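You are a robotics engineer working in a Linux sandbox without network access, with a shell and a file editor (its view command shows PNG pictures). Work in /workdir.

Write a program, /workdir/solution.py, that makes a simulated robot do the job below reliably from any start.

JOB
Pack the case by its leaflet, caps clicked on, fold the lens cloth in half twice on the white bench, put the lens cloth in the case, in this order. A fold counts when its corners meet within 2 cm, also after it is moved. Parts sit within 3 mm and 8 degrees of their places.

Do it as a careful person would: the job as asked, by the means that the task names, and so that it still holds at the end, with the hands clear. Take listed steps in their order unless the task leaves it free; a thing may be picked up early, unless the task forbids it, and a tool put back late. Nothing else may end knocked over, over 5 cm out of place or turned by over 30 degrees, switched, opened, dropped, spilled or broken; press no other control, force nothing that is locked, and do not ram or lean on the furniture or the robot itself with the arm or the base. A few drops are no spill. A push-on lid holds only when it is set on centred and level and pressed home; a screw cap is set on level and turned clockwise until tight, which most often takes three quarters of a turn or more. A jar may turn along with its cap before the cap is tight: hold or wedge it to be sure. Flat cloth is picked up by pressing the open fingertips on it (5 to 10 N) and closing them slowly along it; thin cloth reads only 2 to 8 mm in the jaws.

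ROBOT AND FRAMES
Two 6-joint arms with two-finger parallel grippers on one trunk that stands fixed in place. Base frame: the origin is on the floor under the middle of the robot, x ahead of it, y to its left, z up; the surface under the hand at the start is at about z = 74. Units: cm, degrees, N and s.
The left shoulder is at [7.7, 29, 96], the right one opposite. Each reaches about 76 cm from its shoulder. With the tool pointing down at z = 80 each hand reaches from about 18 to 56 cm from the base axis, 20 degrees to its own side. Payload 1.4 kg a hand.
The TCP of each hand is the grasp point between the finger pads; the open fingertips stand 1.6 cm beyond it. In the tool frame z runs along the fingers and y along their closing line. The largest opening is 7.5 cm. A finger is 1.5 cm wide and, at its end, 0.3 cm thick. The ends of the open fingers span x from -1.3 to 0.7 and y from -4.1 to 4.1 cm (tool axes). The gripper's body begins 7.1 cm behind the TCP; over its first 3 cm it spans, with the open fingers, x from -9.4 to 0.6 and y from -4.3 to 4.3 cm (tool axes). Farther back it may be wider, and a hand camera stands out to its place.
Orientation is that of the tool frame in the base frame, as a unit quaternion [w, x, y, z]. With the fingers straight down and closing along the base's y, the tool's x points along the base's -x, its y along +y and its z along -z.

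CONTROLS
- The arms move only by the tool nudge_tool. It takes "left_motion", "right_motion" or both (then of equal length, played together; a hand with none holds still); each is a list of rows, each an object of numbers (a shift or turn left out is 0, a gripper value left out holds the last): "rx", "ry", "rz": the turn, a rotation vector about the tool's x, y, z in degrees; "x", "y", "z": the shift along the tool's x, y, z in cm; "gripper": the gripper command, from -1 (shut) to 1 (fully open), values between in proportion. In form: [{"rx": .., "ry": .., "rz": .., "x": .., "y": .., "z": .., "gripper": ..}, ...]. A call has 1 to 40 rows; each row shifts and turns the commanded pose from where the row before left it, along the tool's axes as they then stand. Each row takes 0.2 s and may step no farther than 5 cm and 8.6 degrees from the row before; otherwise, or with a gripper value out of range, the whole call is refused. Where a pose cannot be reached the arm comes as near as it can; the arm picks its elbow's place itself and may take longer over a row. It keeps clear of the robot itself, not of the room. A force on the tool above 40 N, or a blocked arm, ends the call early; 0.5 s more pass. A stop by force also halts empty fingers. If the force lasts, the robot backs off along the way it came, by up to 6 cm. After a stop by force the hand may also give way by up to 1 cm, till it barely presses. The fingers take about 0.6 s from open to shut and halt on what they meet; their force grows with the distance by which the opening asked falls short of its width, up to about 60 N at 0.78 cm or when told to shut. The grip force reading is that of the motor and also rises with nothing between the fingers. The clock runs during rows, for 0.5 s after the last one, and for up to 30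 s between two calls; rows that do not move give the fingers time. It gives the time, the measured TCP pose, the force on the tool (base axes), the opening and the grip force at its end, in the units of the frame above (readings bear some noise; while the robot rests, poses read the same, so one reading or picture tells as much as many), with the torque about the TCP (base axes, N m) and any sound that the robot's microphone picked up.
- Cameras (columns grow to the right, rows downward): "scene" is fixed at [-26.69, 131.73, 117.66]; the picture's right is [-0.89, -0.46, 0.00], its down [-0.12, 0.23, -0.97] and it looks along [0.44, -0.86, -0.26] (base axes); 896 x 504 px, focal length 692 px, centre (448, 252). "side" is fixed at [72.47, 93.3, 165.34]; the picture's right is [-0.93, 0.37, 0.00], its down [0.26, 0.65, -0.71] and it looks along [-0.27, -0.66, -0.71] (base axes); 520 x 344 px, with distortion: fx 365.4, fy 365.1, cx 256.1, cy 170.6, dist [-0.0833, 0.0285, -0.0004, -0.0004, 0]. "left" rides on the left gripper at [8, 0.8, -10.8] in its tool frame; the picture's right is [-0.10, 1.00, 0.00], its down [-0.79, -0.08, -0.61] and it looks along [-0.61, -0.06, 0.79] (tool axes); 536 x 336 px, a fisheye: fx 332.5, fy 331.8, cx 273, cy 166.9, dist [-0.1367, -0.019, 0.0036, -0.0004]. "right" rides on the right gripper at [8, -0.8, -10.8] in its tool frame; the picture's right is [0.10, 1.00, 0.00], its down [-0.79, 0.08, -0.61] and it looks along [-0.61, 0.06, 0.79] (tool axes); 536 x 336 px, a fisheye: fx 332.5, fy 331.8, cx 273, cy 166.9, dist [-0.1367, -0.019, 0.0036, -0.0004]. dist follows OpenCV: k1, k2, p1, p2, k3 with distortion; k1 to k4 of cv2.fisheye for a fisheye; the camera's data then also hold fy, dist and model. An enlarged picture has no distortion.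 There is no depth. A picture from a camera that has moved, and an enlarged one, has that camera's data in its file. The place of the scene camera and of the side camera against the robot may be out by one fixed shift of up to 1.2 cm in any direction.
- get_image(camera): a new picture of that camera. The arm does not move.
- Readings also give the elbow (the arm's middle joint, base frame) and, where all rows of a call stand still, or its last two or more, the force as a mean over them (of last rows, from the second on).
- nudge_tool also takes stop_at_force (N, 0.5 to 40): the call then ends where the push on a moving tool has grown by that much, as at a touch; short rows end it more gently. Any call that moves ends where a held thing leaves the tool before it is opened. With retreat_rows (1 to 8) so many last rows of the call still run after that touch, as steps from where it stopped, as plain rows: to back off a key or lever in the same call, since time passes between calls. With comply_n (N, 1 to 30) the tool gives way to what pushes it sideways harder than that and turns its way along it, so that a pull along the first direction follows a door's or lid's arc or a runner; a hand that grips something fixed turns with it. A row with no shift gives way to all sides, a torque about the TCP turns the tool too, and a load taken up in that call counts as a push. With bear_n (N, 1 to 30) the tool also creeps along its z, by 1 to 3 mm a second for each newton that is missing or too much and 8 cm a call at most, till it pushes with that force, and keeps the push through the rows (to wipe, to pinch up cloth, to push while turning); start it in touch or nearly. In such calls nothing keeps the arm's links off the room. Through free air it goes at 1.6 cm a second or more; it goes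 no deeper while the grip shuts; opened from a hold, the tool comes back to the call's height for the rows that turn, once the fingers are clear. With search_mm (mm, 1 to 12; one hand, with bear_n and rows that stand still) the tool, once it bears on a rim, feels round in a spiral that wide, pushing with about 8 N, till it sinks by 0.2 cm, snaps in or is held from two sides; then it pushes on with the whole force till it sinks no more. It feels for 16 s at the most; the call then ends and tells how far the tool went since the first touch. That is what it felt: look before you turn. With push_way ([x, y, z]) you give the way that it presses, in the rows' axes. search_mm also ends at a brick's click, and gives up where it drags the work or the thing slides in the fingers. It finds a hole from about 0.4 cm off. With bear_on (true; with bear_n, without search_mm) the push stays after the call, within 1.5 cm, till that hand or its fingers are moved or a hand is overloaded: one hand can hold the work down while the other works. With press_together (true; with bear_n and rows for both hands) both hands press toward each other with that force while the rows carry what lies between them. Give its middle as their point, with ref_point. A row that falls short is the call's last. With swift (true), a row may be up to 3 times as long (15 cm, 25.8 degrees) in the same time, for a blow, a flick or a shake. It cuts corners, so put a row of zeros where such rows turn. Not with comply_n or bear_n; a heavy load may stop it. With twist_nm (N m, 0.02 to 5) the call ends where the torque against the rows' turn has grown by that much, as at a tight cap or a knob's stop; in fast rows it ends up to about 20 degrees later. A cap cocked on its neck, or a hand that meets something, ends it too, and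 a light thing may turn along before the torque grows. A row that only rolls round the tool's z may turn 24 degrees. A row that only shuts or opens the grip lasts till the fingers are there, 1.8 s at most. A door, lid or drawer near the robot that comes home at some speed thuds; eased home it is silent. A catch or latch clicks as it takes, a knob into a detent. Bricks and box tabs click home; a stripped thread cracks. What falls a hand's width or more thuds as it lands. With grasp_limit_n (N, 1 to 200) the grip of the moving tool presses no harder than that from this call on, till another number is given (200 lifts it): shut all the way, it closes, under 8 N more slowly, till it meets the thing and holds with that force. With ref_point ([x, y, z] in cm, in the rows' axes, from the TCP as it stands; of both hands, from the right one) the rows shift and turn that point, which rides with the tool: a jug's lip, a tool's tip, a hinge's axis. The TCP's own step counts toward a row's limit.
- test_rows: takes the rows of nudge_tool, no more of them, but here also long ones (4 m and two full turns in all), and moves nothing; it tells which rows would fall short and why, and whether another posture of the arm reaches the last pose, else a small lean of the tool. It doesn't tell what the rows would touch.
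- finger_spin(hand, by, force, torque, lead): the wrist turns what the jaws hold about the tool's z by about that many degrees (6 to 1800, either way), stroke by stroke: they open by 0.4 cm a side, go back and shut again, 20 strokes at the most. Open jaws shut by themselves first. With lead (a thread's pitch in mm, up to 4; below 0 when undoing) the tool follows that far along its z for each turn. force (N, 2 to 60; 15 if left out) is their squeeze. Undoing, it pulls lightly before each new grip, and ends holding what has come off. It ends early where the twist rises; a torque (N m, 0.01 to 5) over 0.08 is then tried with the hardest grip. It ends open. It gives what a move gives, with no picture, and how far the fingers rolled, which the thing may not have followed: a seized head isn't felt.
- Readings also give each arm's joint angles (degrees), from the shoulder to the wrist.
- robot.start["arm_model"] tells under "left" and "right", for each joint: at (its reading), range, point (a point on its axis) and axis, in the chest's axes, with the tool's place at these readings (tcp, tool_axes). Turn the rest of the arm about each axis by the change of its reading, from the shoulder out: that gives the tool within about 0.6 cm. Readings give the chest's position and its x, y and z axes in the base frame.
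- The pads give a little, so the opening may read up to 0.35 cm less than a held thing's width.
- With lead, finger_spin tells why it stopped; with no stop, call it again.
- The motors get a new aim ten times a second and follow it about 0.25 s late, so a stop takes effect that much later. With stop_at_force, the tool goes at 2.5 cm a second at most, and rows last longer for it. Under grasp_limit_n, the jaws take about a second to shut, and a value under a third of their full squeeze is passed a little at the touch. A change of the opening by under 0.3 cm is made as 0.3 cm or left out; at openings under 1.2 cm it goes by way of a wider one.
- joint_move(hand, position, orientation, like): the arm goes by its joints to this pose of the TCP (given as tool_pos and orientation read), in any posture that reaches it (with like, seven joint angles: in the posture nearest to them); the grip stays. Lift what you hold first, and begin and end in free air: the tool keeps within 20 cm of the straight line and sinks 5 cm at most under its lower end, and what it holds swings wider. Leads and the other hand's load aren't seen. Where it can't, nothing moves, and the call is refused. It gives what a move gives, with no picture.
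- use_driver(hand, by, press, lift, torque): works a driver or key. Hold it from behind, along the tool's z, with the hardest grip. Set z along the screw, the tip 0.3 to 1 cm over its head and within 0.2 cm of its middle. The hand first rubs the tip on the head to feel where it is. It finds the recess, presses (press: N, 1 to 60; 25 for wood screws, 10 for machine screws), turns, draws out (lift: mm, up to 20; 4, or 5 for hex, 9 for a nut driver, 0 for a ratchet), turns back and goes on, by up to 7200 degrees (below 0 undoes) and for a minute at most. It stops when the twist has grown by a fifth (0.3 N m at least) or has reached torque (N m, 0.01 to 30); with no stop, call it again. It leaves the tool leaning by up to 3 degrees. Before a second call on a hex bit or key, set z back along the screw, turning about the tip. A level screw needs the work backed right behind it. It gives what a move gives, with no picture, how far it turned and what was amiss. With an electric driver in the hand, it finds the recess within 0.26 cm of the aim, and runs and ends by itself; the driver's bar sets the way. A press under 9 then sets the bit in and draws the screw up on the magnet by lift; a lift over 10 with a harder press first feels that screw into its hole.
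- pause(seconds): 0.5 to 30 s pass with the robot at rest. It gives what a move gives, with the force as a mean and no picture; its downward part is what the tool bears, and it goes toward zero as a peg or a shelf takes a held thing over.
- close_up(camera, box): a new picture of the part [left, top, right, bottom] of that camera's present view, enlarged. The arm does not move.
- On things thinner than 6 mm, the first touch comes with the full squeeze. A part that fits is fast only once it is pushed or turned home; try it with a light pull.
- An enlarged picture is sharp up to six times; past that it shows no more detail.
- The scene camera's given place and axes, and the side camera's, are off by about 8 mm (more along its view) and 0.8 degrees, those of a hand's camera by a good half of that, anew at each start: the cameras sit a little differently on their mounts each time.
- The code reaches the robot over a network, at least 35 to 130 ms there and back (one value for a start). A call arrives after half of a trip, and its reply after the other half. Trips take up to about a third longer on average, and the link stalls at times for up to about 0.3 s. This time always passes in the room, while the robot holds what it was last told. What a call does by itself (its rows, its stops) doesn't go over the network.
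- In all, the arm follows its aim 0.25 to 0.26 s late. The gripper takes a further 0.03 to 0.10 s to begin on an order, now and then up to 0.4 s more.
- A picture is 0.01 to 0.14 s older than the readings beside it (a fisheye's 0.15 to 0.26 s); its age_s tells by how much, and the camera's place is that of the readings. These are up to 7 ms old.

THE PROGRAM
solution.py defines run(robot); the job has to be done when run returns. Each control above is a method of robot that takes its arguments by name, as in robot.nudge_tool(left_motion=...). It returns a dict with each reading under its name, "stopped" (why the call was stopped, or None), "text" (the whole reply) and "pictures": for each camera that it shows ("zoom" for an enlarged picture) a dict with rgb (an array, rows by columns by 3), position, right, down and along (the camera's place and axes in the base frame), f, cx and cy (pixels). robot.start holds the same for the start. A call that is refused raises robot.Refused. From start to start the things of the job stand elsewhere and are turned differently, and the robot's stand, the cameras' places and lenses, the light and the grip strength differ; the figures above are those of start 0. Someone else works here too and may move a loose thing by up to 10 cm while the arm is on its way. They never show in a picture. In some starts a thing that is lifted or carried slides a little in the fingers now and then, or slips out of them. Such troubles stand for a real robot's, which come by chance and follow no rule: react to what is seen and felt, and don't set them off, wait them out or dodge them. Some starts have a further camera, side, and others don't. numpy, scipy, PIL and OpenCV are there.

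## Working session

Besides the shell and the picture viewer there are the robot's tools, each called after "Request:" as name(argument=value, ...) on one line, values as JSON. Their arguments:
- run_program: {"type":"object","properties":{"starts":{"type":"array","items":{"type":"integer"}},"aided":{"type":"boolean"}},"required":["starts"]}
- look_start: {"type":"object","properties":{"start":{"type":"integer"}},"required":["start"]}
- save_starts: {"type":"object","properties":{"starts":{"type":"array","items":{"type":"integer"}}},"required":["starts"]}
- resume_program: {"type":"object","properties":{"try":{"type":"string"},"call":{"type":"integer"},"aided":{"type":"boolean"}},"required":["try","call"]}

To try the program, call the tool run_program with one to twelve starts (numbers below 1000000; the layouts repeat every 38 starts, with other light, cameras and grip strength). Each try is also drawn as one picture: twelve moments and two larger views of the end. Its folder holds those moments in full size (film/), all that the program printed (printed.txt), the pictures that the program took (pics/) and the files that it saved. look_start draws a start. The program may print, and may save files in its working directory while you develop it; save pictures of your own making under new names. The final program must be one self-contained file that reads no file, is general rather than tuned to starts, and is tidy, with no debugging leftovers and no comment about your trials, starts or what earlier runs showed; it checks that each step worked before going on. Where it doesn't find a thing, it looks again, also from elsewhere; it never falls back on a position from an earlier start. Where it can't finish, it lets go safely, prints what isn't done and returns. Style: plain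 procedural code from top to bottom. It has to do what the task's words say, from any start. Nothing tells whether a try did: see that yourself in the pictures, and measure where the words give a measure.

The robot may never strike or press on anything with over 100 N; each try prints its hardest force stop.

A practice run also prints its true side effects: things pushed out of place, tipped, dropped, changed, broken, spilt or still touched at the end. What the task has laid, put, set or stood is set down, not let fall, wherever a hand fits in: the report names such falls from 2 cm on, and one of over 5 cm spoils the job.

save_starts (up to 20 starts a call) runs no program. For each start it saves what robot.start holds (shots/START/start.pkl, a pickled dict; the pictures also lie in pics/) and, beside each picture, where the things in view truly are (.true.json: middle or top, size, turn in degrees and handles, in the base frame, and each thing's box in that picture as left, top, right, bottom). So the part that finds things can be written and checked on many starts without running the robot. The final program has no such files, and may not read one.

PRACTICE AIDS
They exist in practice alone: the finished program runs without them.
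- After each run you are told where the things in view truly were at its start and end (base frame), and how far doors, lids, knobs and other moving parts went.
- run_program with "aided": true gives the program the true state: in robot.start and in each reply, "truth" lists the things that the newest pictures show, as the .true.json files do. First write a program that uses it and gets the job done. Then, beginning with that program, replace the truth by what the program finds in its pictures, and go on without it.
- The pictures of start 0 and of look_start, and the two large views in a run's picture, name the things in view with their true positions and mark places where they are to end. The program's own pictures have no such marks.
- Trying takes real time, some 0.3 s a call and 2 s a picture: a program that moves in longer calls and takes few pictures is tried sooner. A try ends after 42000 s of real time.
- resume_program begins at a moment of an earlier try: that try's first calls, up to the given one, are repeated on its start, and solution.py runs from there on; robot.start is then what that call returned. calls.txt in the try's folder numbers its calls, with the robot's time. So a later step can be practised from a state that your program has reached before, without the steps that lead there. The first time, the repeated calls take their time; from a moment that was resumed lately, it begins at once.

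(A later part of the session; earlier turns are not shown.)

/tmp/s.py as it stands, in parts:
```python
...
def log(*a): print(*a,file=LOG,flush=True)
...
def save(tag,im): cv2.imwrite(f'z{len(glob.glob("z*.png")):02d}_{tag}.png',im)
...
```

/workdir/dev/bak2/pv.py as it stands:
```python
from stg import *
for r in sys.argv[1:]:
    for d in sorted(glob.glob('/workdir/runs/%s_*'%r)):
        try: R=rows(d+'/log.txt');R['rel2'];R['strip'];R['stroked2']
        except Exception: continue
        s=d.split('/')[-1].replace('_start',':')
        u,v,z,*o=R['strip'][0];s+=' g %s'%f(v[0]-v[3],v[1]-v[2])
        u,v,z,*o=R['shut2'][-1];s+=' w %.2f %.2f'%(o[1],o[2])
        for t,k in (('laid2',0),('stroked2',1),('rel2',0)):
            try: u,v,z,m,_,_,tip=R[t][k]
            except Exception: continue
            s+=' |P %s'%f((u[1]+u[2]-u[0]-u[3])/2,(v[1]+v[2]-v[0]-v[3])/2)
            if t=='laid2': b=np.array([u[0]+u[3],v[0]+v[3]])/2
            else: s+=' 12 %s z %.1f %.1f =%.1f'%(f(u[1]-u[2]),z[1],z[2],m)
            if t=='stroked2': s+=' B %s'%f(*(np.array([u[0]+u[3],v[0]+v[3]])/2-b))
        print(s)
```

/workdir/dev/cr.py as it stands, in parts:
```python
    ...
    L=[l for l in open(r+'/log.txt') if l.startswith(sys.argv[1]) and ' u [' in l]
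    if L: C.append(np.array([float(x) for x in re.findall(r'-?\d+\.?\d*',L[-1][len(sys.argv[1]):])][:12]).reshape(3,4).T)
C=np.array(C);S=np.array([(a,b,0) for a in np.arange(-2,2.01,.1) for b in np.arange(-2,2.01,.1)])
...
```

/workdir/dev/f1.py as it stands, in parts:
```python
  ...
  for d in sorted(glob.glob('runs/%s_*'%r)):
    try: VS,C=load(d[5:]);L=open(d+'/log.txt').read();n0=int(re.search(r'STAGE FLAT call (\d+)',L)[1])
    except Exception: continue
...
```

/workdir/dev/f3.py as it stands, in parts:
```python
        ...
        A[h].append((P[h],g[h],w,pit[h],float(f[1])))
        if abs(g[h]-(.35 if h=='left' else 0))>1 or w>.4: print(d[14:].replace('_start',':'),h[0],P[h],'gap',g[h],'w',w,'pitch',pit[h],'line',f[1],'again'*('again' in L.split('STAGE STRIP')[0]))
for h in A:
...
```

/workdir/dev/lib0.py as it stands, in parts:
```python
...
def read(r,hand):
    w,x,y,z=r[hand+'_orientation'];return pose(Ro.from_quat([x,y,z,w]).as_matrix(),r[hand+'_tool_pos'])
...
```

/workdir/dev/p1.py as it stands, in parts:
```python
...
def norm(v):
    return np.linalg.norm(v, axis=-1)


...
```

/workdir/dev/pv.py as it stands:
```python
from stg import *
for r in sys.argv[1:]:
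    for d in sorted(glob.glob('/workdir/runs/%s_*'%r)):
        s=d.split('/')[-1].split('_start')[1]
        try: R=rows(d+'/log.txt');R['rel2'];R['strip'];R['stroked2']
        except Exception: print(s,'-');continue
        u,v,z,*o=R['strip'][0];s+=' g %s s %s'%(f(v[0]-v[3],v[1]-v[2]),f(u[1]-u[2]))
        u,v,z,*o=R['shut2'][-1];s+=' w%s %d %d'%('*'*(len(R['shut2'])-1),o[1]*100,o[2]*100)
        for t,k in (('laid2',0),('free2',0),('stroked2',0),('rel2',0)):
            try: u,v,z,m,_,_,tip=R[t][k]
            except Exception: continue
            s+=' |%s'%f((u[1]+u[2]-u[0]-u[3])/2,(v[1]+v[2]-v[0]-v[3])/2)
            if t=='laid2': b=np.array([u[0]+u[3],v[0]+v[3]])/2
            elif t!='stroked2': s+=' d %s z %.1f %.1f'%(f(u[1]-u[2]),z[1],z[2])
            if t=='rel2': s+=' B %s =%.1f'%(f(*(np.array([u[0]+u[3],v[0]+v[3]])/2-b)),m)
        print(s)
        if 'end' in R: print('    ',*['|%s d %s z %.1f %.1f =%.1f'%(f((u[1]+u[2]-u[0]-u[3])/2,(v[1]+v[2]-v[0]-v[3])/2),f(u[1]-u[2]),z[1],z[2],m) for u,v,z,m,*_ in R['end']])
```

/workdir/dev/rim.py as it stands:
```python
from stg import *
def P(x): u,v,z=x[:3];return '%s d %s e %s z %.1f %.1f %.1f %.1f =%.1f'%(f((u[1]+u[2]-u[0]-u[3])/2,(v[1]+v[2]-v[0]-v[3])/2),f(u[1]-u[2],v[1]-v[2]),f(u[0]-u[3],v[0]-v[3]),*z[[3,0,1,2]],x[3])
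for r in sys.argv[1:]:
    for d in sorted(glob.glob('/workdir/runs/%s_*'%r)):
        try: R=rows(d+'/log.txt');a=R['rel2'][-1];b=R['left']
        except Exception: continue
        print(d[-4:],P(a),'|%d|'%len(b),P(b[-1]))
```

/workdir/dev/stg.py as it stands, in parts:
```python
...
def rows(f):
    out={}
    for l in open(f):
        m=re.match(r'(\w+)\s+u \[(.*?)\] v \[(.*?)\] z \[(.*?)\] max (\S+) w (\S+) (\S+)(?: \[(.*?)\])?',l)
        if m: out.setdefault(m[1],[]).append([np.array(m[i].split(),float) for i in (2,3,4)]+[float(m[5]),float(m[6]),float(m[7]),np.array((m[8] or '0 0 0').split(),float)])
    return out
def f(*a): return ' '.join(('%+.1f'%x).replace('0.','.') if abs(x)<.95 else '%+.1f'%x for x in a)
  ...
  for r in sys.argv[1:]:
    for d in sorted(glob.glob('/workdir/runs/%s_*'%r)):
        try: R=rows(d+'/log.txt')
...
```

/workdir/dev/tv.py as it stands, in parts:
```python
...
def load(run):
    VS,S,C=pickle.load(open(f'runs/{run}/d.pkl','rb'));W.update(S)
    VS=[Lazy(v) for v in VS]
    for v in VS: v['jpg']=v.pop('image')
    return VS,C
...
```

```bash
cd /workdir/dev; python3 pv.py 110 | grep -v '^ '; python3 rim.py 110; python3 stg.py 110 | cut -c5-80; for d in ../runs/110_*; do echo ${d: -4}; grep '^SH' $d/log.txt | sed 's/0\././g; s/^SH //; s/| land.*| all//'; done
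```

```text
3420 g -.5 -.4 s +.7 w 94 23 |-3.1 -.4 |-.5 -.0 d +2.0 z 0.6 1.9 |+.1 +.4 |+.1 +.4 d +.6 z 0.5 1.2 B -.6 -.2 =1.3
3421 g +3.6 -.4 s -1.1 w 21 42 |-4.3 +1.0 |-.2 +1.8 d +1.2 z 1.6 0.9 |+.2 +2.0 |+.1 +2.1 d +1.4 z 1.0 0.6 B -.2 -.6 =4.3
3424 g +.7 +.4 s +.5 w 42 38 |-2.8 -.3 |-.2 +.5 d +1.5 z 1.6 2.0 |+.7 +.6 |+.5 +.6 d +.8 z 1.3 1.6 B -.6 +.2 =2.0
3425 g +.3 -.1 s +.4 w 51 37 |-3.1 -.6 |-.4 -.6 d +1.9 z 1.5 1.8 |+.4 -.4 |+.4 -.4 d +1.1 z 1.0 1.2 B -.5 -.0 =1.8
3426 g +1.5 +.0 s +.1 w 47 43 |-3.1 +.9 |-.2 +1.2 d +1.6 z 1.3 2.0 |+.4 +1.3 |+.2 +1.3 d +1.2 z 0.8 1.4 B -.4 +.0 =2.5
3430 g -.0 +.0 s +.8 w 30 43 |-2.4 -.5 |-3.9 -.1 d -.3 z 2.1 1.9 |+1.0 +.5 |+.8 +.4 d +1.3 z 1.1 1.4 B -.4 +.0 =2.3
3431 g +.5 -.3 s +.3 w 38 42 |-3.2 -.4 |-.9 +.1 d +1.3 z 1.7 1.8 |+.2 +.1 |+.1 +.0 d +.6 z 1.1 1.3 B -.6 +.0 =1.3
3441 g +.8 +.0 s +.2 w 50 24 |-3.1 -.5 |-.6 -.3 d +1.4 z 1.5 1.9 |+.3 -.1 |+.3 -.1 d +1.0 z 1.0 1.4 B -.7 +.3 =1.5
3444 g +.5 -.1 s +.4 w 44 36 |-3.0 -.7 |-.0 -.5 d +1.2 z 1.6 1.8 |+.6 -.3 |+.5 -.4 d +.7 z 1.2 1.5 B -.3 -.0 =1.6
3448 g +.6 -.0 s +.4 w 48 45 |-2.8 +.0 |-.6 +.2 d +1.6 z 1.8 2.0 |+.2 +.3 |+.1 +.2 d +1.1 z 1.1 1.5 B -.7 +.1 =1.6
3449 g +.6 -.0 s +.3 w 25 25 |-2.7 -.9 |+.2 -.9 d +1.3 z 1.8 1.9 |+1.6 -.8 |+1.3 -.8 d +.9 z 0.9 1.2 B -.5 +.0 =2.3
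3453 g +.2 -.2 s +.4 w 23 26 |-2.6 -.9 |-.1 -1.4 d +.3 z 2.0 2.5 |+1.3 -1.0 |+1.1 -.9 d +.5 z 1.0 0.9 B -.5 +.3 =2.1
3420 +.1 +.4 d +.6 -.6 e +.3 +.1 z 0.1 0.2 0.5 1.2 =1.3 |2| -.5 -.2 d +1.0 -.4 e +.6 -.1 z 0.6 0.7 1.0 1.8 =1.7
3421 +.1 +2.1 d +1.4 -.2 e -1.3 +3.8 z 0.1 0.1 1.0 0.6 =4.3 |2| -.3 +1.6 d +2.9 -.4 e -.5 +3.0 z 0.6 0.6 1.3 1.2 =4.0
3424 +.5 +.6 d +.8 +.1 e +.7 +.9 z 0.1 0.2 1.3 1.6 =2.0 |2| +.1 +.6 d +1.3 -.2 e +.8 +.4 z 0.6 0.7 1.7 2.2 =1.9
3425 +.4 -.4 d +1.1 -.3 e +.8 +.6 z 0.1 0.2 1.0 1.2 =1.8 |2| +.2 -.6 d +1.6 -.4 e +1.0 +.2 z 0.6 0.6 1.5 1.7 =1.9
3426 +.2 +1.3 d +1.2 -.1 e +.3 +1.4 z 0.1 0.1 0.8 1.4 =2.5 |2| -.8 +1.2 d +2.1 -.5 e +.3 +1.1 z 0.6 0.6 1.5 1.8 =2.9
3430 +.8 +.4 d +1.3 +.0 e +1.2 +.7 z 0.1 0.1 1.1 1.4 =2.3 |2| +1.0 +.1 d +1.0 -.4 e +1.4 +.2 z 0.6 0.6 1.6 1.9 =2.4
3431 +.1 +.0 d +.6 -.4 e +.2 +.6 z 0.1 0.2 1.1 1.3 =1.3 |2| +.3 -.4 d +.7 -.5 e +.5 +.5 z 0.6 0.7 1.6 1.7 =1.4
3441 +.3 -.1 d +1.0 -.1 e +.3 +1.0 z 0.1 0.1 1.0 1.4 =1.5 |2| -.4 -.4 d +1.3 -.3 e +.5 +.7 z 0.6 0.7 1.5 1.8 =1.8
3444 +.5 -.4 d +.7 -.4 e +.5 +.8 z 0.1 0.2 1.2 1.5 =1.6 |2| -.1 -.5 d +1.6 -.5 e +.7 +.4 z 0.6 0.7 1.8 1.9 =1.8
3448 +.1 +.2 d +1.1 -.2 e +1.1 +.7 z 0.1 0.2 1.1 1.5 =1.6 |2| -.3 -.1 d +1.3 -.4 e +.7 +.2 z 0.6 1.9 2.0 2.0 =1.6
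3449 +1.3 -.8 d +.9 -.5 e +.3 +.7 z 0.1 0.1 0.9 1.2 =2.3 |2| +1.5 -1.5 d +.9 -.6 e +.6 +.4 z 0.6 0.7 1.3 1.6 =2.9
3453 +1.1 -.9 d +.5 +.3 e +.0 +1.3 z 0.1 0.2 1.0 0.9 =2.1 |2| +.6 -.8 d +1.1 -.6 e +.6 +.9 z 0.6 0.7 1.7 1.6 =1.9
3420 |st +.6 -.5 n -.4 |sh +.5 -.2 z 2.2 0.8 w 0.94 0.23 |wa +.4 -.2 |rel 03
3421 |st -1.1 +3.6 n -.4 |sh -1.3 +3.7 z 0.5 1.4 w 0.21 0.42 |wa -1.3 +3.6 |
3424 |st +.4 +.7 n +.4 |sh +.4 +.7 z 0.8 0.0 w 0.42 0.38 |wa +.6 +.8 |rel 03
3425 |st +.4 +.3 n -.1 |sh +.4 +.3 z 0.4 0.0 w 0.51 0.37 |wa +.3 +.3 |rel 03
3426 |st +.1 +1.5 n +.0 |sh +.1 +1.5 z 0.6 0.0 w 0.47 0.43 |wa +.0 +1.5 |rel
3430 |st +.8 -.0 n +.0 |sh +.7 +.3 z 1.0 0.9 w 0.30 0.43 |wa +.7 +.8 |rel 03
3431 |st +.3 +.5 n -.3 |sh +.3 +.5 z 0.4 0.2 w 0.38 0.42 |wa +.1 +.5 |rel 03
3441 |st +.3 +.8 n +.0 |sh +.3 +.9 z 0.5 0.0 w 0.50 0.24 |wa +.1 +.8 |rel 03
3444 |st +.4 +.5 n -.1 |sh +.2 +.6 z 0.2 0.0 w 0.44 0.36 |wa +.2 +.7 |rel 03
3448 |st +.5 +.6 n -.0 |sh +.4 +.6 z 0.3 0.0 w 0.48 0.45 |wa +.3 +.6 |rel 03
3449 |st +.3 +.6 n -.0 |sh +.3 +.7 z 0.5 0.2 w 0.25 0.25 |wa +.0 +.7 |rel 03
3453 |st +.4 +.2 n -.2 |sh -.1 +1.1 z 0.9 0.1 w 0.23 0.26 |wa -.2 +1.2 |rel 
3420
1.7/1.3 off -1.0 +.0 dir +1.0 +.0 tilt,z +6.0 +.9  +.0 +.0, +.0 +.0, +.3 +.0, +.6 -.1, z +.3 +1.1 1.2/.8
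1.2/.8 off -.4 -.1 dir +1.0 +.1 tilt,z -5.7 +.5  +.0 +.0, +.0 +.0, +.0 +.0, +.1 +.0, z +.3 +1.1 1.2/.7
1.2/.7 off -.3 -.1 dir +1.0 +.2 tilt,z -5.9 +.9  +.0 +.0, +.0 +.0, +.1 +.0, +.0 +.0, z +.3 +1.1 1.2/.8
3421
4.0/3.9 off -1.9 +1.6 dir +1.0 -.0 tilt,z +1.3 +.6  +.0 +.0, +.0 +.0, +.7 -.3, +1.4 -.5, z +.8 +.7 3.1/3.1
3.1/3.1 off -.5 +1.1 dir +.4 -.9 tilt,z +11.8 +.2  +.0 +.0, +.0 +.0, +.0 +.0, -.3 +.1, z +.8 +.3 3.1/3.1
3.1/3.1 off -.8 +1.2 dir +.6 -.8 tilt,z +12.1 +.2  +.0 +.0, +.0 +.0, +.0 +.0, -.1 +.0, z +.8 +.3 3.1/3.1
3424
1.9/1.3 off -.6 +.7 dir +1.0 -.0 tilt,z +11.5 +.6  +.0 +.0, +.0 +.0, +.1 +.0, +.1 +.0, z +1.1 +1.6 1.8/1.3
1.8/1.3 off -.5 +.7 dir +.6 -.8 tilt,z +11.1 +.7  +.0 +.0, +.0 +.0, -.1 -.0, -.1 +.2, z +1.1 +1.6 2.0/1.4
2.0/1.4 off -.6 +.9 dir +.5 -.8 tilt,z +11.2 +.7  +.0 +.0, +.0 +.0, +.0 +.0, -.1 +.1, z +1.1 +1.6 2.1/1.5
3425
1.9/1.7 off -.6 -.4 dir +1.0 +.0 tilt,z +11.7 +.6  +.0 +.0, +.0 +.0, +.0 +.0, +.3 -.1, z +.9 +1.1 1.9/1.7
1.9/1.7 off -.3 -.5 dir +.5 +.9 tilt,z -12.0 +.5  +.0 +.0, +.0 +.0, +.0 +.0, +.0 +.0, z +.8 +1.1 1.8/1.7
1.8/1.7 off -.3 -.5 dir +.5 +.9 tilt,z -11.5 +.5  +.0 +.0, +.0 +.0, +.0 +.0, -.1 +.1, z +.8 +1.0 1.8/1.7
3426
2.9/2.6 off -1.6 +1.7 dir +1.0 +.0 tilt,z +1.2 +.5  +.0 +.0, +.1 +.0, +.3 -.2, +.9 -.3, z +.9 +1.1 2.3/2.0
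2.3/2.0 off -.7 +1.4 dir +.4 -.9 tilt,z +12.1 +.6  +.0 +.0, +.0 +.0, -.0 +.1, -.4 +.1, z +.9 +1.1 2.5/2.2
2.5/2.2 off -1.1 +1.5 dir +.6 -.8 tilt,z +12.0 +.8  +.0 +.0, +.0 +.0, -.1 -.0, +.0 +.0, z +.9 +1.1 2.5/2.2
3430
2.4/2.2 off +.5 +.3 dir +1.0 +.0 tilt,z +6.0 +.9  +.0 +.0, +.0 +.0, +.1 +.0, +.3 -.3, z +.9 +1.2 2.5/2.3
2.5/2.3 off +.8 -.0 dir -1.0 +.1 tilt,z -5.3 +.4  +.0 +.0, +.2 -.2, +.5 -.3, +.2 +.0, z +.8 +1.3 3.0/2.8
3.0/2.8 off +.9 +.1 dir -1.0 -.1 tilt,z -5.4 +.4  +.0 +.0, +.0 +.0, +.0 +.0, -.1 -.0, z +.8 +1.3 3.0/2.8
3431
1.4/.9 off -.0 -.2 dir +1.0 +.0 tilt,z -11.1 +.7  +.0 +.0, +.0 +.0, +.0 +.0, +.3 -.2, z +1.0 +1.2 1.4/.9
1.4/.9 off +.3 -.3 dir -.6 +.8 tilt,z -12.0 +.6  +.0 -.1, +.0 +.0, +.0 +.0, -.4 +.3, z +1.0 +1.2 1.4/.9
1.4/.9 off -.1 -.0 dir +1.0 +.0 tilt,z -11.4 +.7  +.1 +.0, +.1 +.0, +.1 +.0, +.6 -.3, z +1.0 +1.2 1.4/.9
3441
1.8/1.4 off -1.1 -.2 dir +1.0 -.0 tilt,z +12.3 +.5  +.0 +.0, +.0 +.0, +.0 +.0, +.0 +.0, z +.9 +1.1 1.7/1.4
1.7/1.4 off -1.1 -.2 dir +1.0 +.2 tilt,z -12.3 +.5  +.0 +.0, +.0 +.0, +.0 +.0, +.1 -.0, z +.9 +1.1 1.7/1.3
1.7/1.3 off -1.0 -.2 dir +1.0 +.2 tilt,z -11.8 +.5  +.0 +.0, +.0 +.0, +.0 +.0, +.2 -.0, z +.9 +1.0 1.5/1.2
3444
1.8/1.7 off -1.0 -.1 dir +1.0 -.0 tilt,z +7.3 +.4  +.0 +.0, +.0 +.0, +.0 +.1, -.8 +.0, z +1.1 +1.7 2.7/2.5
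2.7/2.5 off -1.8 -.1 dir +1.0 +.1 tilt,z +7.1 +.4  +.0 +.0, +.0 +.0, -.1 +.0, -.0 -.2, z +1.1 +1.9 2.8/2.3
2.8/2.3 off -1.8 -.3 dir +1.0 +.2 tilt,z +7.0 +.6  +.0 +.0, +.0 +.0, +.0 +.0, +.0 +.2, z +1.1 +1.7 2.7/2.4
3448
1.6/1.3 off -1.0 +.2 dir +1.0 +.0 tilt,z -7.0 +.6  +.0 +.0, +.0 +.0, +.0 +.0, -4.0 +.8, z +1.4 +.2 5.5/5.4
6.1/6.1 off -5.7 +1.0 dir +1.0 -.2 tilt,z +7.3 +.4  +.0 +.0, +.0 +.0, +.0 +.0, -.5 -.3, z +1.4 +.9 6.5/6.5
6.9/6.9 off -6.4 +1.7 dir +1.0 -.3 tilt,z +7.2 +.4  -.9 +.2, -.5 +.2, -.8 +.2, -1.0 -.8, z +1.0 +1.3 7.3/7.2
3449
2.9/2.8 off +1.1 -1.1 dir +1.0 -.0 tilt,z +7.0 +.5  +.0 +.0, +.0 +.0, +.0 +.0, +.4 +.0, z +.6 +.9 2.8/2.8
2.8/2.8 off +1.5 -1.1 dir -.8 +.6 tilt,z -7.0 +.5  +.0 +.0, +.0 +.0, +.0 +.0, -.4 +.2, z +.7 +1.0 2.9/2.8
2.9/2.8 off +1.1 -.9 dir -.8 +.6 tilt,z -7.1 +.5  +.0 +.0, +.0 +.0, -.0 +.1, -.3 +.2, z +.8 +1.0 2.8/2.7
3453
1.9/1.7 off +.0 -.5 dir +1.0 -.0 tilt,z -5.5 +.7  +.0 +.0, +.0 +.0, -.1 +.1, -1.3 +.1, z +1.1 +1.2 2.4/2.4
2.4/2.4 off -1.3 -.3 dir +1.0 +.3 tilt,z -4.8 +.6  +.0 +.0, +.0 +.0, +.0 +.0, -3.1 -.3, z +1.1 +1.5 5.4/5.4
5.4/5.4 off -4.4 -.6 dir +1.0 +.1 tilt,z -5.2 +1.3  +.0 +.0, +.0 +.0, +.2 -.0, +.1 +.2, z +1.0 +1.3 5.5/5.5
```

```bash
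cd /workdir/dev; cat > f1s.py <<'E'
from stg import *
for r in sys.argv[1:]:
    for d in sorted(glob.glob('/workdir/runs/%s_*'%r)):
        try: R=rows(d+'/log.txt');u,v,z,*o=R['strip'][0]
        except Exception: continue
        t=open(d+'/log.txt').read();num=lambda s:' '.join('%.0f'%float(x) for x in re.findall(r'-?\d+\.?\d*',s))
        a=re.findall(r'STAGE FLAT.*?array\((.*?\), \S+)',t)[-1];b=re.findall(r'\nfold (.*)',t)[0];c=re.findall(r'STAGE STRIP.*?array\((.*?\), \S+)',t)[0]
        print(d[-4:],'L%d'%(int(d.split('start')[1])%38),'g',f(v[0]-v[3],v[1]-v[2]),'s',f(u[1]-u[2]),'|flat',num(a),'|goal',num(b),'|strip',num(c),'cost',re.findall(r'folded cloth (\S+)',t)[0],'again' if 'again' in t else '','None' if 'None' in t[t.index('STAGE FLAT'):t.index('STAGE STRIP')] else '')
E
python3 f1s.py 110 106
```

```text
3420 L0 g -.5 -.4 s +.7 |flat 45 17 95 |goal 46 9 -10 0 25 0 0 15 0 |strip 48 15 79 cost 0.8  
3421 L1 g +3.6 -.4 s -1.1 |flat 41 25 99 |goal 48 16 -10 0 35 0 0 15 0 |strip 49 21 80 cost 1.0  None
3424 L4 g +.7 +.4 s +.5 |flat 46 26 88 |goal 44 14 20 0 35 0 0 15 0 |strip 41 19 110 cost 0.6  None
3425 L5 g +.3 -.1 s +.4 |flat 42 23 95 |goal 47 20 10 0 25 0 0 15 0 |strip 45 25 100 cost 1.1  
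3426 L6 g +1.5 +.0 s +.1 |flat 49 21 93 |goal 51 11 0 0 35 0 0 15 0 |strip 51 16 89 cost 0.7  None
3430 L10 g -.0 +.0 s +.8 |flat 50 25 83 |goal 54 14 0 0 40 0 0 15 0 |strip 54 19 87 cost 1.2  None
3431 L11 g +.5 -.3 s +.3 |flat 51 21 79 |goal 47 9 0 0 35 0 0 15 0 |strip 47 14 88 cost 0.6  
3441 L21 g +.8 +.0 s +.2 |flat 40 21 99 |goal 44 14 20 0 25 0 0 15 0 |strip 42 20 110 cost 0.8  
3444 L24 g +.5 -.1 s +.4 |flat 39 26 93 |goal 48 13 0 0 25 0 0 15 0 |strip 48 20 92 cost 1.5  
3448 L28 g +.6 -.0 s +.4 |flat 37 15 98 |goal 44 9 20 0 25 0 0 15 0 |strip 42 15 109 cost 0.6  
3449 L29 g +.6 -.0 s +.3 |flat 44 26 82 |goal 45 14 0 0 25 0 0 15 0 |strip 44 20 91 cost 1.5  
3453 L33 g +.2 -.2 s +.4 |flat 47 19 99 |goal 48 9 0 0 35 0 0 15 0 |strip 48 15 91 cost 0.5  
2850 L0 g -.4 -.4 s +.7 |flat 45 17 93 |goal 49 9 -10 0 25 0 0 15 0 |strip 51 15 80 cost 5.3  None
2852 L2 g -.1 +1.5 s +1.4 |flat 37 24 101 |goal 45 21 10 0 25 0 0 15 0 |strip 43 27 100 cost 6.6  None
2853 L3 g +.2 -.0 s +.5 |flat 40 25 94 |goal 46 18 0 0 25 0 0 15 0 |strip 45 24 91 cost 10.5  
2854 L4 g +.7 +.4 s +.5 |flat 47 26 88 |goal 44 14 20 0 35 0 0 15 0 |strip 42 20 110 cost 3.2  
2856 L6 g +.2 -.1 s +.8 |flat 48 20 93 |goal 54 11 -10 0 35 0 0 15 0 |strip 56 16 77 cost 7.1  
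2857 L7 g +.4 +.2 s +.6 |flat 51 13 80 |goal 46 8 0 0 25 0 0 15 0 |strip 46 14 89 cost 2.5  
2859 L9 g +.6 -.3 s +.1 |flat 46 22 95 |goal 47 14 0 -12 35 0 0 15 0 |strip 47 20 89 cost 3.0  
2861 L11 g +.2 -.2 s +.5 |flat 51 20 78 |goal 44 8 20 0 35 0 0 15 0 |strip 43 14 109 cost 3.0  
2869 L19 g +.0 -.1 s +.4 |flat 42 21 96 |goal 45 15 10 -12 25 0 0 15 0 |strip 44 21 99 cost 4.3  
2876 L26 g +.1 -.5 s +.4 |flat 45 15 99 |goal 46 8 10 0 25 0 0 15 0 |strip 45 14 100 cost 3.1  
```

```bash
cd /workdir/dev; for s in 3421 3426 3430 3424; do sed -n '/STAGE FLAT/,/^strip/p' ../runs/110_start$s/log.txt | grep -v '^cost' | cut -c1-170; done; python3 - <<'E'
import pickle,numpy as np
np.set_printoptions(precision=1,suppress=True,linewidth=200)
import re
for s in (3421,3426):
    V,W,C=pickle.load(open(f'/workdir/runs/110_start{s}/d.pkl','rb'));t=open(f'/workdir/runs/110_start{s}/log.txt').read()
    a=int(re.findall(r'STAGE FLAT call (\d+)',t)[0]);b=int(re.findall(r'STAGE STRIP call (\d+)',t)[0])
    for i in range(b-24,b-3):
        c=C[i]
        if c: print(i,c['left_width'],c['right_width'],np.array(c['left_tool_pos']),np.array(c['right_tool_pos']),*(c['corners'] if 'corners' in c else ''))
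    break
E
```

```text
STAGE FLAT call 529 693.9 1283 (array([41.08, 25.12]), 99.46232318878174, 28.47532081604004, 27.406726837158203)
aim right [57.94 13.73] [30.56  8.33] None
aim left [50.84 41.4 ] [27.33 36.01] 0.7942461006108447
fold [47.96 15.52] -10 [ 0. 35.  0.] [ 0. 15.  0.]
   ! 562 None right hand out of reach, approached as far as the arm can: row 4 (row 4: the arm would meet the other arm; short by 0.8 cm and 0.0 degrees)
STAGE STRIP call 570 825.0 1612 (array([49.03, 21.44]), 79.89496612548828, 15.619768142700195, 28.605749130249023)
strip   u [26.9 -1.1  0.  28. ] v [ 1.6 -0.4  0.  -2. ] z [0.1 0.1 0.1 0.1] max 29.2 w 7.5 7.5 [12.5 -1.9 16.6] 570
STAGE FLAT call 721 804.5 1478 (array([48.67, 20.71]), 93.15071606636047, 28.211122512817383, 28.46074676513672)
aim right [63.45  7.34] [35.53  5.96] None
aim left [61.38 34.94] [33.21 33.58] 0.8435238277615736
fold [50.75 10.68] 0 [ 0. 35.  0.] [ 0. 15.  0.]
STAGE STRIP call 760 913.3 1768 (array([50.61, 16.3 ]), 89.32596588134766, 13.937237739562988, 28.12743377685547)
strip   u [28.2  0.1  0.  28.1] v [ 0.8  0.   0.  -0.7] z [0.1 0.2 0.1 0.1] max 28.2 w 7.49 7.49 [13.8 -0.2 17. ] 760
STAGE FLAT call 797 936.5 1682 (array([49.88, 25.42]), 83.19868469238281, 28.51227569580078, 28.878942489624023)
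aim right None [34.59 12.88] None
aim left [64.78 37.35] [36.99 41.01] 0.8043184750601415
fold [54.   13.58] 0 [ 0. 40.  0.] [ 0. 15.  0.]
STAGE STRIP call 834 1066.8 2063 (array([54.49, 18.77]), 87.29936981201172, 14.393815994262695, 28.519620895385742)
strip   u [29.   0.8  0.  28.2] v [-0.  0.  0.  0.] z [0.2 0.2 0.1 0.1] max 29.0 w 7.48 7.51 [ 4.8 -1.2 16.6] 834
STAGE FLAT call 456 546.6 1031 (array([46.4 , 25.99]), 88.15238952636719, 27.654706954956055, 28.726730346679688)
aim right [60.91 11.4 ] [32.5  12.64] None
aim left [60.44 38.99] [32.54 40.37] 0.4609462372088323
fold [43.67 13.91] 20 [ 0. 35.  0.] [ 0. 15.  0.]
STAGE STRIP call 492 659.2 1350 (array([41.26, 19.24]), 110.1196346282959, 14.181963920593262, 28.206180572509766)
strip   u [28.6  0.5  0.  28.2] v [ 0.5  0.4  0.  -0.2] z [0.2 0.1 0.1 0.1] max 28.6 w 7.5 7.5 [ 9.  -8.  16.6] 492
546 1.26 1.42 [40.3 37.3 75.8] [43.4 12.4 76.7] [25.7 35.2 72.4] [31.7  7.9 74.1] [56.5 13.2 74.1] [50.3 40.7 74.1]
547 0.16 0.18 [40.3 37.3 75.8] [43.4 12.4 76.7] [26.2 35.7 73.5] [32.   8.2 74.1] [56.4 13.3 74.1] [50.  40.7 74.1]
548 0.16 0.18 [40.3 37.3 75.8] [43.5 12.4 76.8] [26.2 35.7 73.4] [31.9  8.2 74.1] [56.4 13.3 74.1] [50.  40.7 74.1]
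549 0.16 0.18 [40.3 37.3 75.8] [43.4 12.5 76.8] [26.2 35.7 73.4] [31.9  8.2 74.1] [56.4 13.3 74.1] [50.  40.7 74.1]
550 0.14 0.18 [40.4 37.3 77.4] [43.4 12.6 78.1] [26.6 36.  73.8] [32.   8.4 74.1] [56.3 13.3 74.1] [50.1 40.7 74.1]
551 0.14 0.18 [40.5 37.3 79.4] [43.5 12.6 80. ] [27.6 36.3 74.1] [32.7  8.7 74.1] [55.7 13.2 74.1] [49.5 40.7 74.1]
552 0.14 0.18 [40.4 37.2 93. ] [42.9 12.6 94. ] [41.1 38.3 77. ] [43.3 10.4 78.5] [44.  11.4 78.6] [40.8 39.3 80.5]
553 0.14 0.18 [63.1 36.7 90.2] [37.9 32.  92.3] [64.6 37.1 75. ] [36.8 34.8 77. ] [38.1 32.9 75.9] [65.7 36.9 78.1]
554 0.14 0.18 [63.6 36.2 90.3] [38.2 32.8 92. ] [65.4 35.4 75. ] [37.4 35.2 76.7] [38.8 33.7 75.5] [66.6 35.3 78.3]
555 0.14 0.18 [63.6 34.5 88. ] [38.  31.8 88.9] [65.6 34.3 74.1] [37.8 35.9 74.1] [39.1 34.3 74.1] [66.8 32.5 76.3]
556 0.14 0.18 [63.  28.7 86.3] [37.1 27.7 87.3] [65.  33.9 74.1] [37.  34.4 74.1] [38.2 34.1 74.1] [65.9 29.7 74.4]
557 0.14 0.18 [62.1 23.1 82.9] [36.3 24.2 84.4] [64.7 32.5 74.1] [36.7 33.5 74.1] [37.8 33.5 74.1] [65.4 28.6 74.1]
558 0.14 0.18 [61.3 18.3 79.2] [35.4 21.3 80.9] [64.6 30.5 74.1] [36.6 33.  74.1] [37.7 32.9 74.1] [65.1 26.6 74.1]
559 0.14 0.18 [60.3 12.5 77.1] [34.7 17.5 78.2] [64.4 26.  74.1] [36.5 29.2 74.1] [37.6 29.4 74.1] [64.8 22.1 74.1]
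560 3.5 3.54 [60.4 12.5 77.3] [34.7 17.5 78.3] [64.4 25.9 74.1] [36.5 29.2 74.1] [37.7 29.4 74.1] [64.8 22.1 74.1]
561 3.5 3.54 [60.4 12.5 80.7] [34.8 17.6 81.1] [64.4 25.9 74.1] [36.5 29.2 74.1] [37.7 29.4 74.1] [64.8 22.1 74.1]
562 3.5 3.54 [60.4 12.5 80.7] [34.9 17.6 80.9] [64.4 25.9 74.1] [36.5 29.2 74.1] [37.7 29.4 74.1] [64.8 22.1 74.1]
563 7.5 3.54 [ 28.9  45.6 103.9] [34.9 17.6 80.9] [64.4 25.9 74.1] [36.5 29.2 74.1] [37.7 29.4 74.1] [64.8 22.1 74.1]
564 7.5 3.54 [ 28.9  45.7 103.9] [34.9 17.6 80.9] [64.4 25.9 74.1] [36.5 29.2 74.1] [37.7 29.4 74.1] [64.8 22.1 74.1]
565 7.5 7.5 [ 28.9  45.7 103.9] [ 27.  -46.3 103.2] [64.4 25.9 74.1] [36.5 29.2 74.1] [37.7 29.4 74.1] [64.8 22.1 74.1]
566 7.5 7.5 [49.8 19.9 92.8] [ 27.  -46.3 103.3] [64.4 25.9 74.1] [36.5 29.2 74.1] [37.7 29.4 74.1] [64.8 22.1 74.1]
```

```bash
cd /workdir/dev; cat > hg.py <<'E'
import pickle
from stg import *
from numpy.linalg import norm
T=[]
for r in sys.argv[1:]:
    for d in sorted(glob.glob('/workdir/runs/%s_*'%r)):
        try: R=rows(d+'/log.txt');u,v,z,*o=R['strip'][0]
        except Exception: continue
        V,W,C=pickle.load(open(d+'/d.pkl','rb'));t=open(d+'/log.txt').read()
        a=int(re.findall(r'STAGE FLAT call (\d+)',t)[0]);b=int(re.findall(r'STAGE STRIP call (\d+)',t)[0])
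        K=[c for c in C[a:b] if c and 'corners' in c];j=[i for i,c in enumerate(K) if c['left_width']<.6 and c['right_width']<.6][0]
        i=[i for i,c in enumerate(K) if c['left_width']<.6 and c['left_tool_pos'][2]>88][0]
        c0=K[0]['corners'];ah=(c0[3]-c0[0])[:2]/norm((c0[3]-c0[0])[:2]);out=np.array([-ah[1],ah[0]])
        k=[n for n in range(j) if K[n]['left_width']>4][-1]
        def seen(h,ids):
            m=re.findall(r'aim %s \[(.*?)\] \[(.*?)\] '%h,t)
            return np.mean([np.array(x.split(),float) for x in m[0]],0)@ah-c0[ids,:2].mean(0)@ah if m else np.nan
        pos=lambda c,h,ids:(np.array(c[h+'_tool_pos'][:2])-c0[ids,:2].mean(0))@ah
        mid=lambda c,ids:(c['corners'][ids,:2].mean(0)-c0[ids,:2].mean(0))@ah
        h=K[i]['corners'];g=K[i+1]['corners']
        T.append([int(d[-4:]),int(d[-4:])%38,v[0]-v[3],h[3,2]-h[0,2],g[3,2]-g[0,2],norm((g[3]-g[0])[:2]),seen('left',[0,3]),pos(K[j],'left',[0,3])-pos(K[k],'left',[0,3]),mid(K[j],[0,3]),K[j+2]['left_width']*10,v[1]-v[2],h[2,2]-h[1,2],norm((g[2]-g[1])[:2]),pos(K[j],'right',[1,2])-pos(K[k],'right',[1,2]),mid(K[j],[1,2]),u[1]-u[2]])
T=np.array(T);np.save('/tmp/H.npy',T);print(*['%5s'%n for n in 'start lay gfar hang hang2 sep seen moved mid w gnear hang sep moved mid s'.split()])
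for t in T[T[:,2].argsort()]: print('%5d %5d'%tuple(t[:2]),*['%5.1f'%x for x in t[2:]])
E
python3 hg.py 109 110 107
```

```text
start   lay  gfar  hang hang2   sep  seen moved   mid     w gnear  hang   sep moved   mid     s
 3420     0  -0.5   0.6  -0.3   0.5  -0.8   0.1   0.3   2.0  -0.4  -0.4   2.9  -0.0  -0.4   0.7
 3336    30  -0.3   1.2  -0.3   0.6  -0.9  -0.2  -0.2   1.9  -0.4   0.0   0.4  -0.1   0.2   0.5
 2994    30  -0.2   1.3  -0.5   1.0  -0.6  -0.2  -0.1   1.7  -0.4   0.1   0.7   0.1   0.2   0.7
 3032    30  -0.1   1.4  -0.4   0.8  -0.5  -0.2  -0.3   1.9  -0.3   0.1   1.1   0.2   0.1   0.6
 2918    30  -0.1   1.1  -0.4   0.7  -0.8  -0.3  -0.4   1.8  -0.4   0.1   0.6   0.1   0.4   0.6
 2975    11   0.0   1.1  -0.1   0.6   0.3  -0.2  -0.0   1.9   0.2  -0.4   1.0  -0.5  -0.2   0.7
 3430    10  -0.0   0.6  -0.4   0.5  -0.4  -0.3  -0.4   1.9   0.0   0.2   0.9   0.2   0.2   0.8
 3260    30   0.0   1.1   0.7   1.2  -0.6  -0.2  -0.0   2.2  -0.3   0.1   0.4   0.0   0.2   0.4
 3234     4   0.1   1.1  -0.2   1.0  -1.1  -0.4  -0.8   1.8   0.0   0.1   1.9  -0.0   0.3   0.7
 3222    30   0.2   1.0   0.0   1.0  -0.8   0.0  -0.3   1.9  -0.4   0.2   0.4   0.0   0.0   0.4
 3298    30   0.2   1.2  -0.6   0.6  -0.7   0.1   0.1   1.5  -0.2   0.1   0.4  -0.0   0.3   0.6
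 3317    11   0.2   1.0   0.7   1.1  -0.2  -0.3  -0.1   1.6   0.2  -0.3   1.3  -0.4  -0.1   0.7
 3453    33   0.2   0.6   0.2   0.4  -0.1   0.0  -0.1   2.3  -0.2   0.1   1.7  -0.2  -0.3   0.4
 3013    11   0.2   0.9   0.2   1.1  -0.2  -0.3  -0.2   1.8   0.2  -0.3   2.0  -0.2  -0.0   0.7
 3279    11   0.2   1.2   0.8   2.2  -0.4  -0.4  -0.2   1.7   0.3  -0.3   0.4  -0.2  -0.2   0.7
 3203    11   0.2   1.1   0.6   1.1  -0.3  -0.4  -0.2   1.8   0.1  -0.2   0.3   0.1   0.1   0.6
 2956    30   0.3   1.1   0.8   1.7  -0.6  -0.3  -0.4   1.7  -0.4  -0.1   0.1  -0.2   0.1   0.4
 3425     5   0.3   0.6  -0.1   2.2  -0.4  -0.2  -0.4   1.8  -0.1  -0.4   1.3  -0.2  -0.3   0.4
 3310     4   0.4   0.5   0.4   0.9  -1.0  -0.2  -0.3   2.2   0.0   0.1   1.7  -0.0   0.2   0.6
 3272     4   0.5   0.5  -0.1   0.5  -0.8  -0.1  -0.3   2.0  -0.1   0.5   1.5   0.0  -0.1   0.4
 3444    24   0.5   0.5  -0.1   0.4  -1.4  -0.2  -0.2   1.7  -0.1  -0.5   3.6  -0.1  -0.0   0.4
 2899    11   0.5   0.9   0.6   0.5  -0.4  -0.3  -0.3   1.6   0.1  -0.3   1.6  -0.2  -0.3   0.6
 3431    11   0.5   1.0   0.3   0.3  -0.3  -0.1  -0.2   2.0  -0.3  -0.2   2.6  -0.2  -0.1   0.3
 2892     4   0.6   0.8   0.3   0.9  -1.0  -0.0  -0.3   1.9   0.0   0.0   1.2  -0.1   0.2   0.5
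 3449    29   0.6   0.6   0.3   0.3  -0.4  -0.4  -0.3   1.6  -0.0  -0.4   3.7  -0.0  -0.1   0.3
 3448    28   0.6   0.1   0.5   2.1  -0.8  -0.2  -0.1   1.9  -0.0  -0.1   1.3  -0.0  -0.3   0.4
 3241    11   0.6   1.2   0.8   0.9   0.3  -0.3  -0.3   1.8  -0.0  -0.3   1.7  -0.2  -0.1   0.4
 3424     4   0.7   0.7   0.2   0.9  -0.9  -0.2  -0.4   2.0   0.4   0.0   0.4  -0.3  -0.2   0.5
 3006     4   0.7   0.8  -0.3   1.0  -1.0  -0.3  -0.4   1.9   0.1  -0.4   1.7  -0.3  -0.2   0.4
 2968     4   0.7   0.1  -0.2   2.6  -0.7  -0.1  -0.4   2.1   1.7   1.7   1.8   0.1  -0.5   1.7
 2930     4   0.8   0.6   0.2   1.4  -0.6  -0.3  -0.3   1.8   0.0   0.2   1.4  -0.0  -0.1   0.4
 3441    21   0.8   0.6   0.2   0.8  -0.8  -0.3  -0.2   2.0   0.0  -0.3   1.4  -0.1  -0.2   0.2
 2937    11   1.0   1.2   0.9   1.2   0.5  -0.4  -0.4   1.8  -0.2  -0.3   0.9  -0.4  -0.1   0.5
 3196     4   1.3   0.7   0.1   1.1  -1.0  -0.1  -0.6   1.7  -0.1   0.0   2.3  -0.2   0.2   0.2
 3426     6   1.5   0.7   0.3   0.7  -0.4  -0.4  -0.4   1.8   0.0   0.2   0.7  -0.4  -0.1   0.1
 3421     1   3.6   3.5   3.1   1.1  -0.0  -0.3  -1.1   1.6  -0.4   0.1   2.3   0.1  -0.0  -1.1
```

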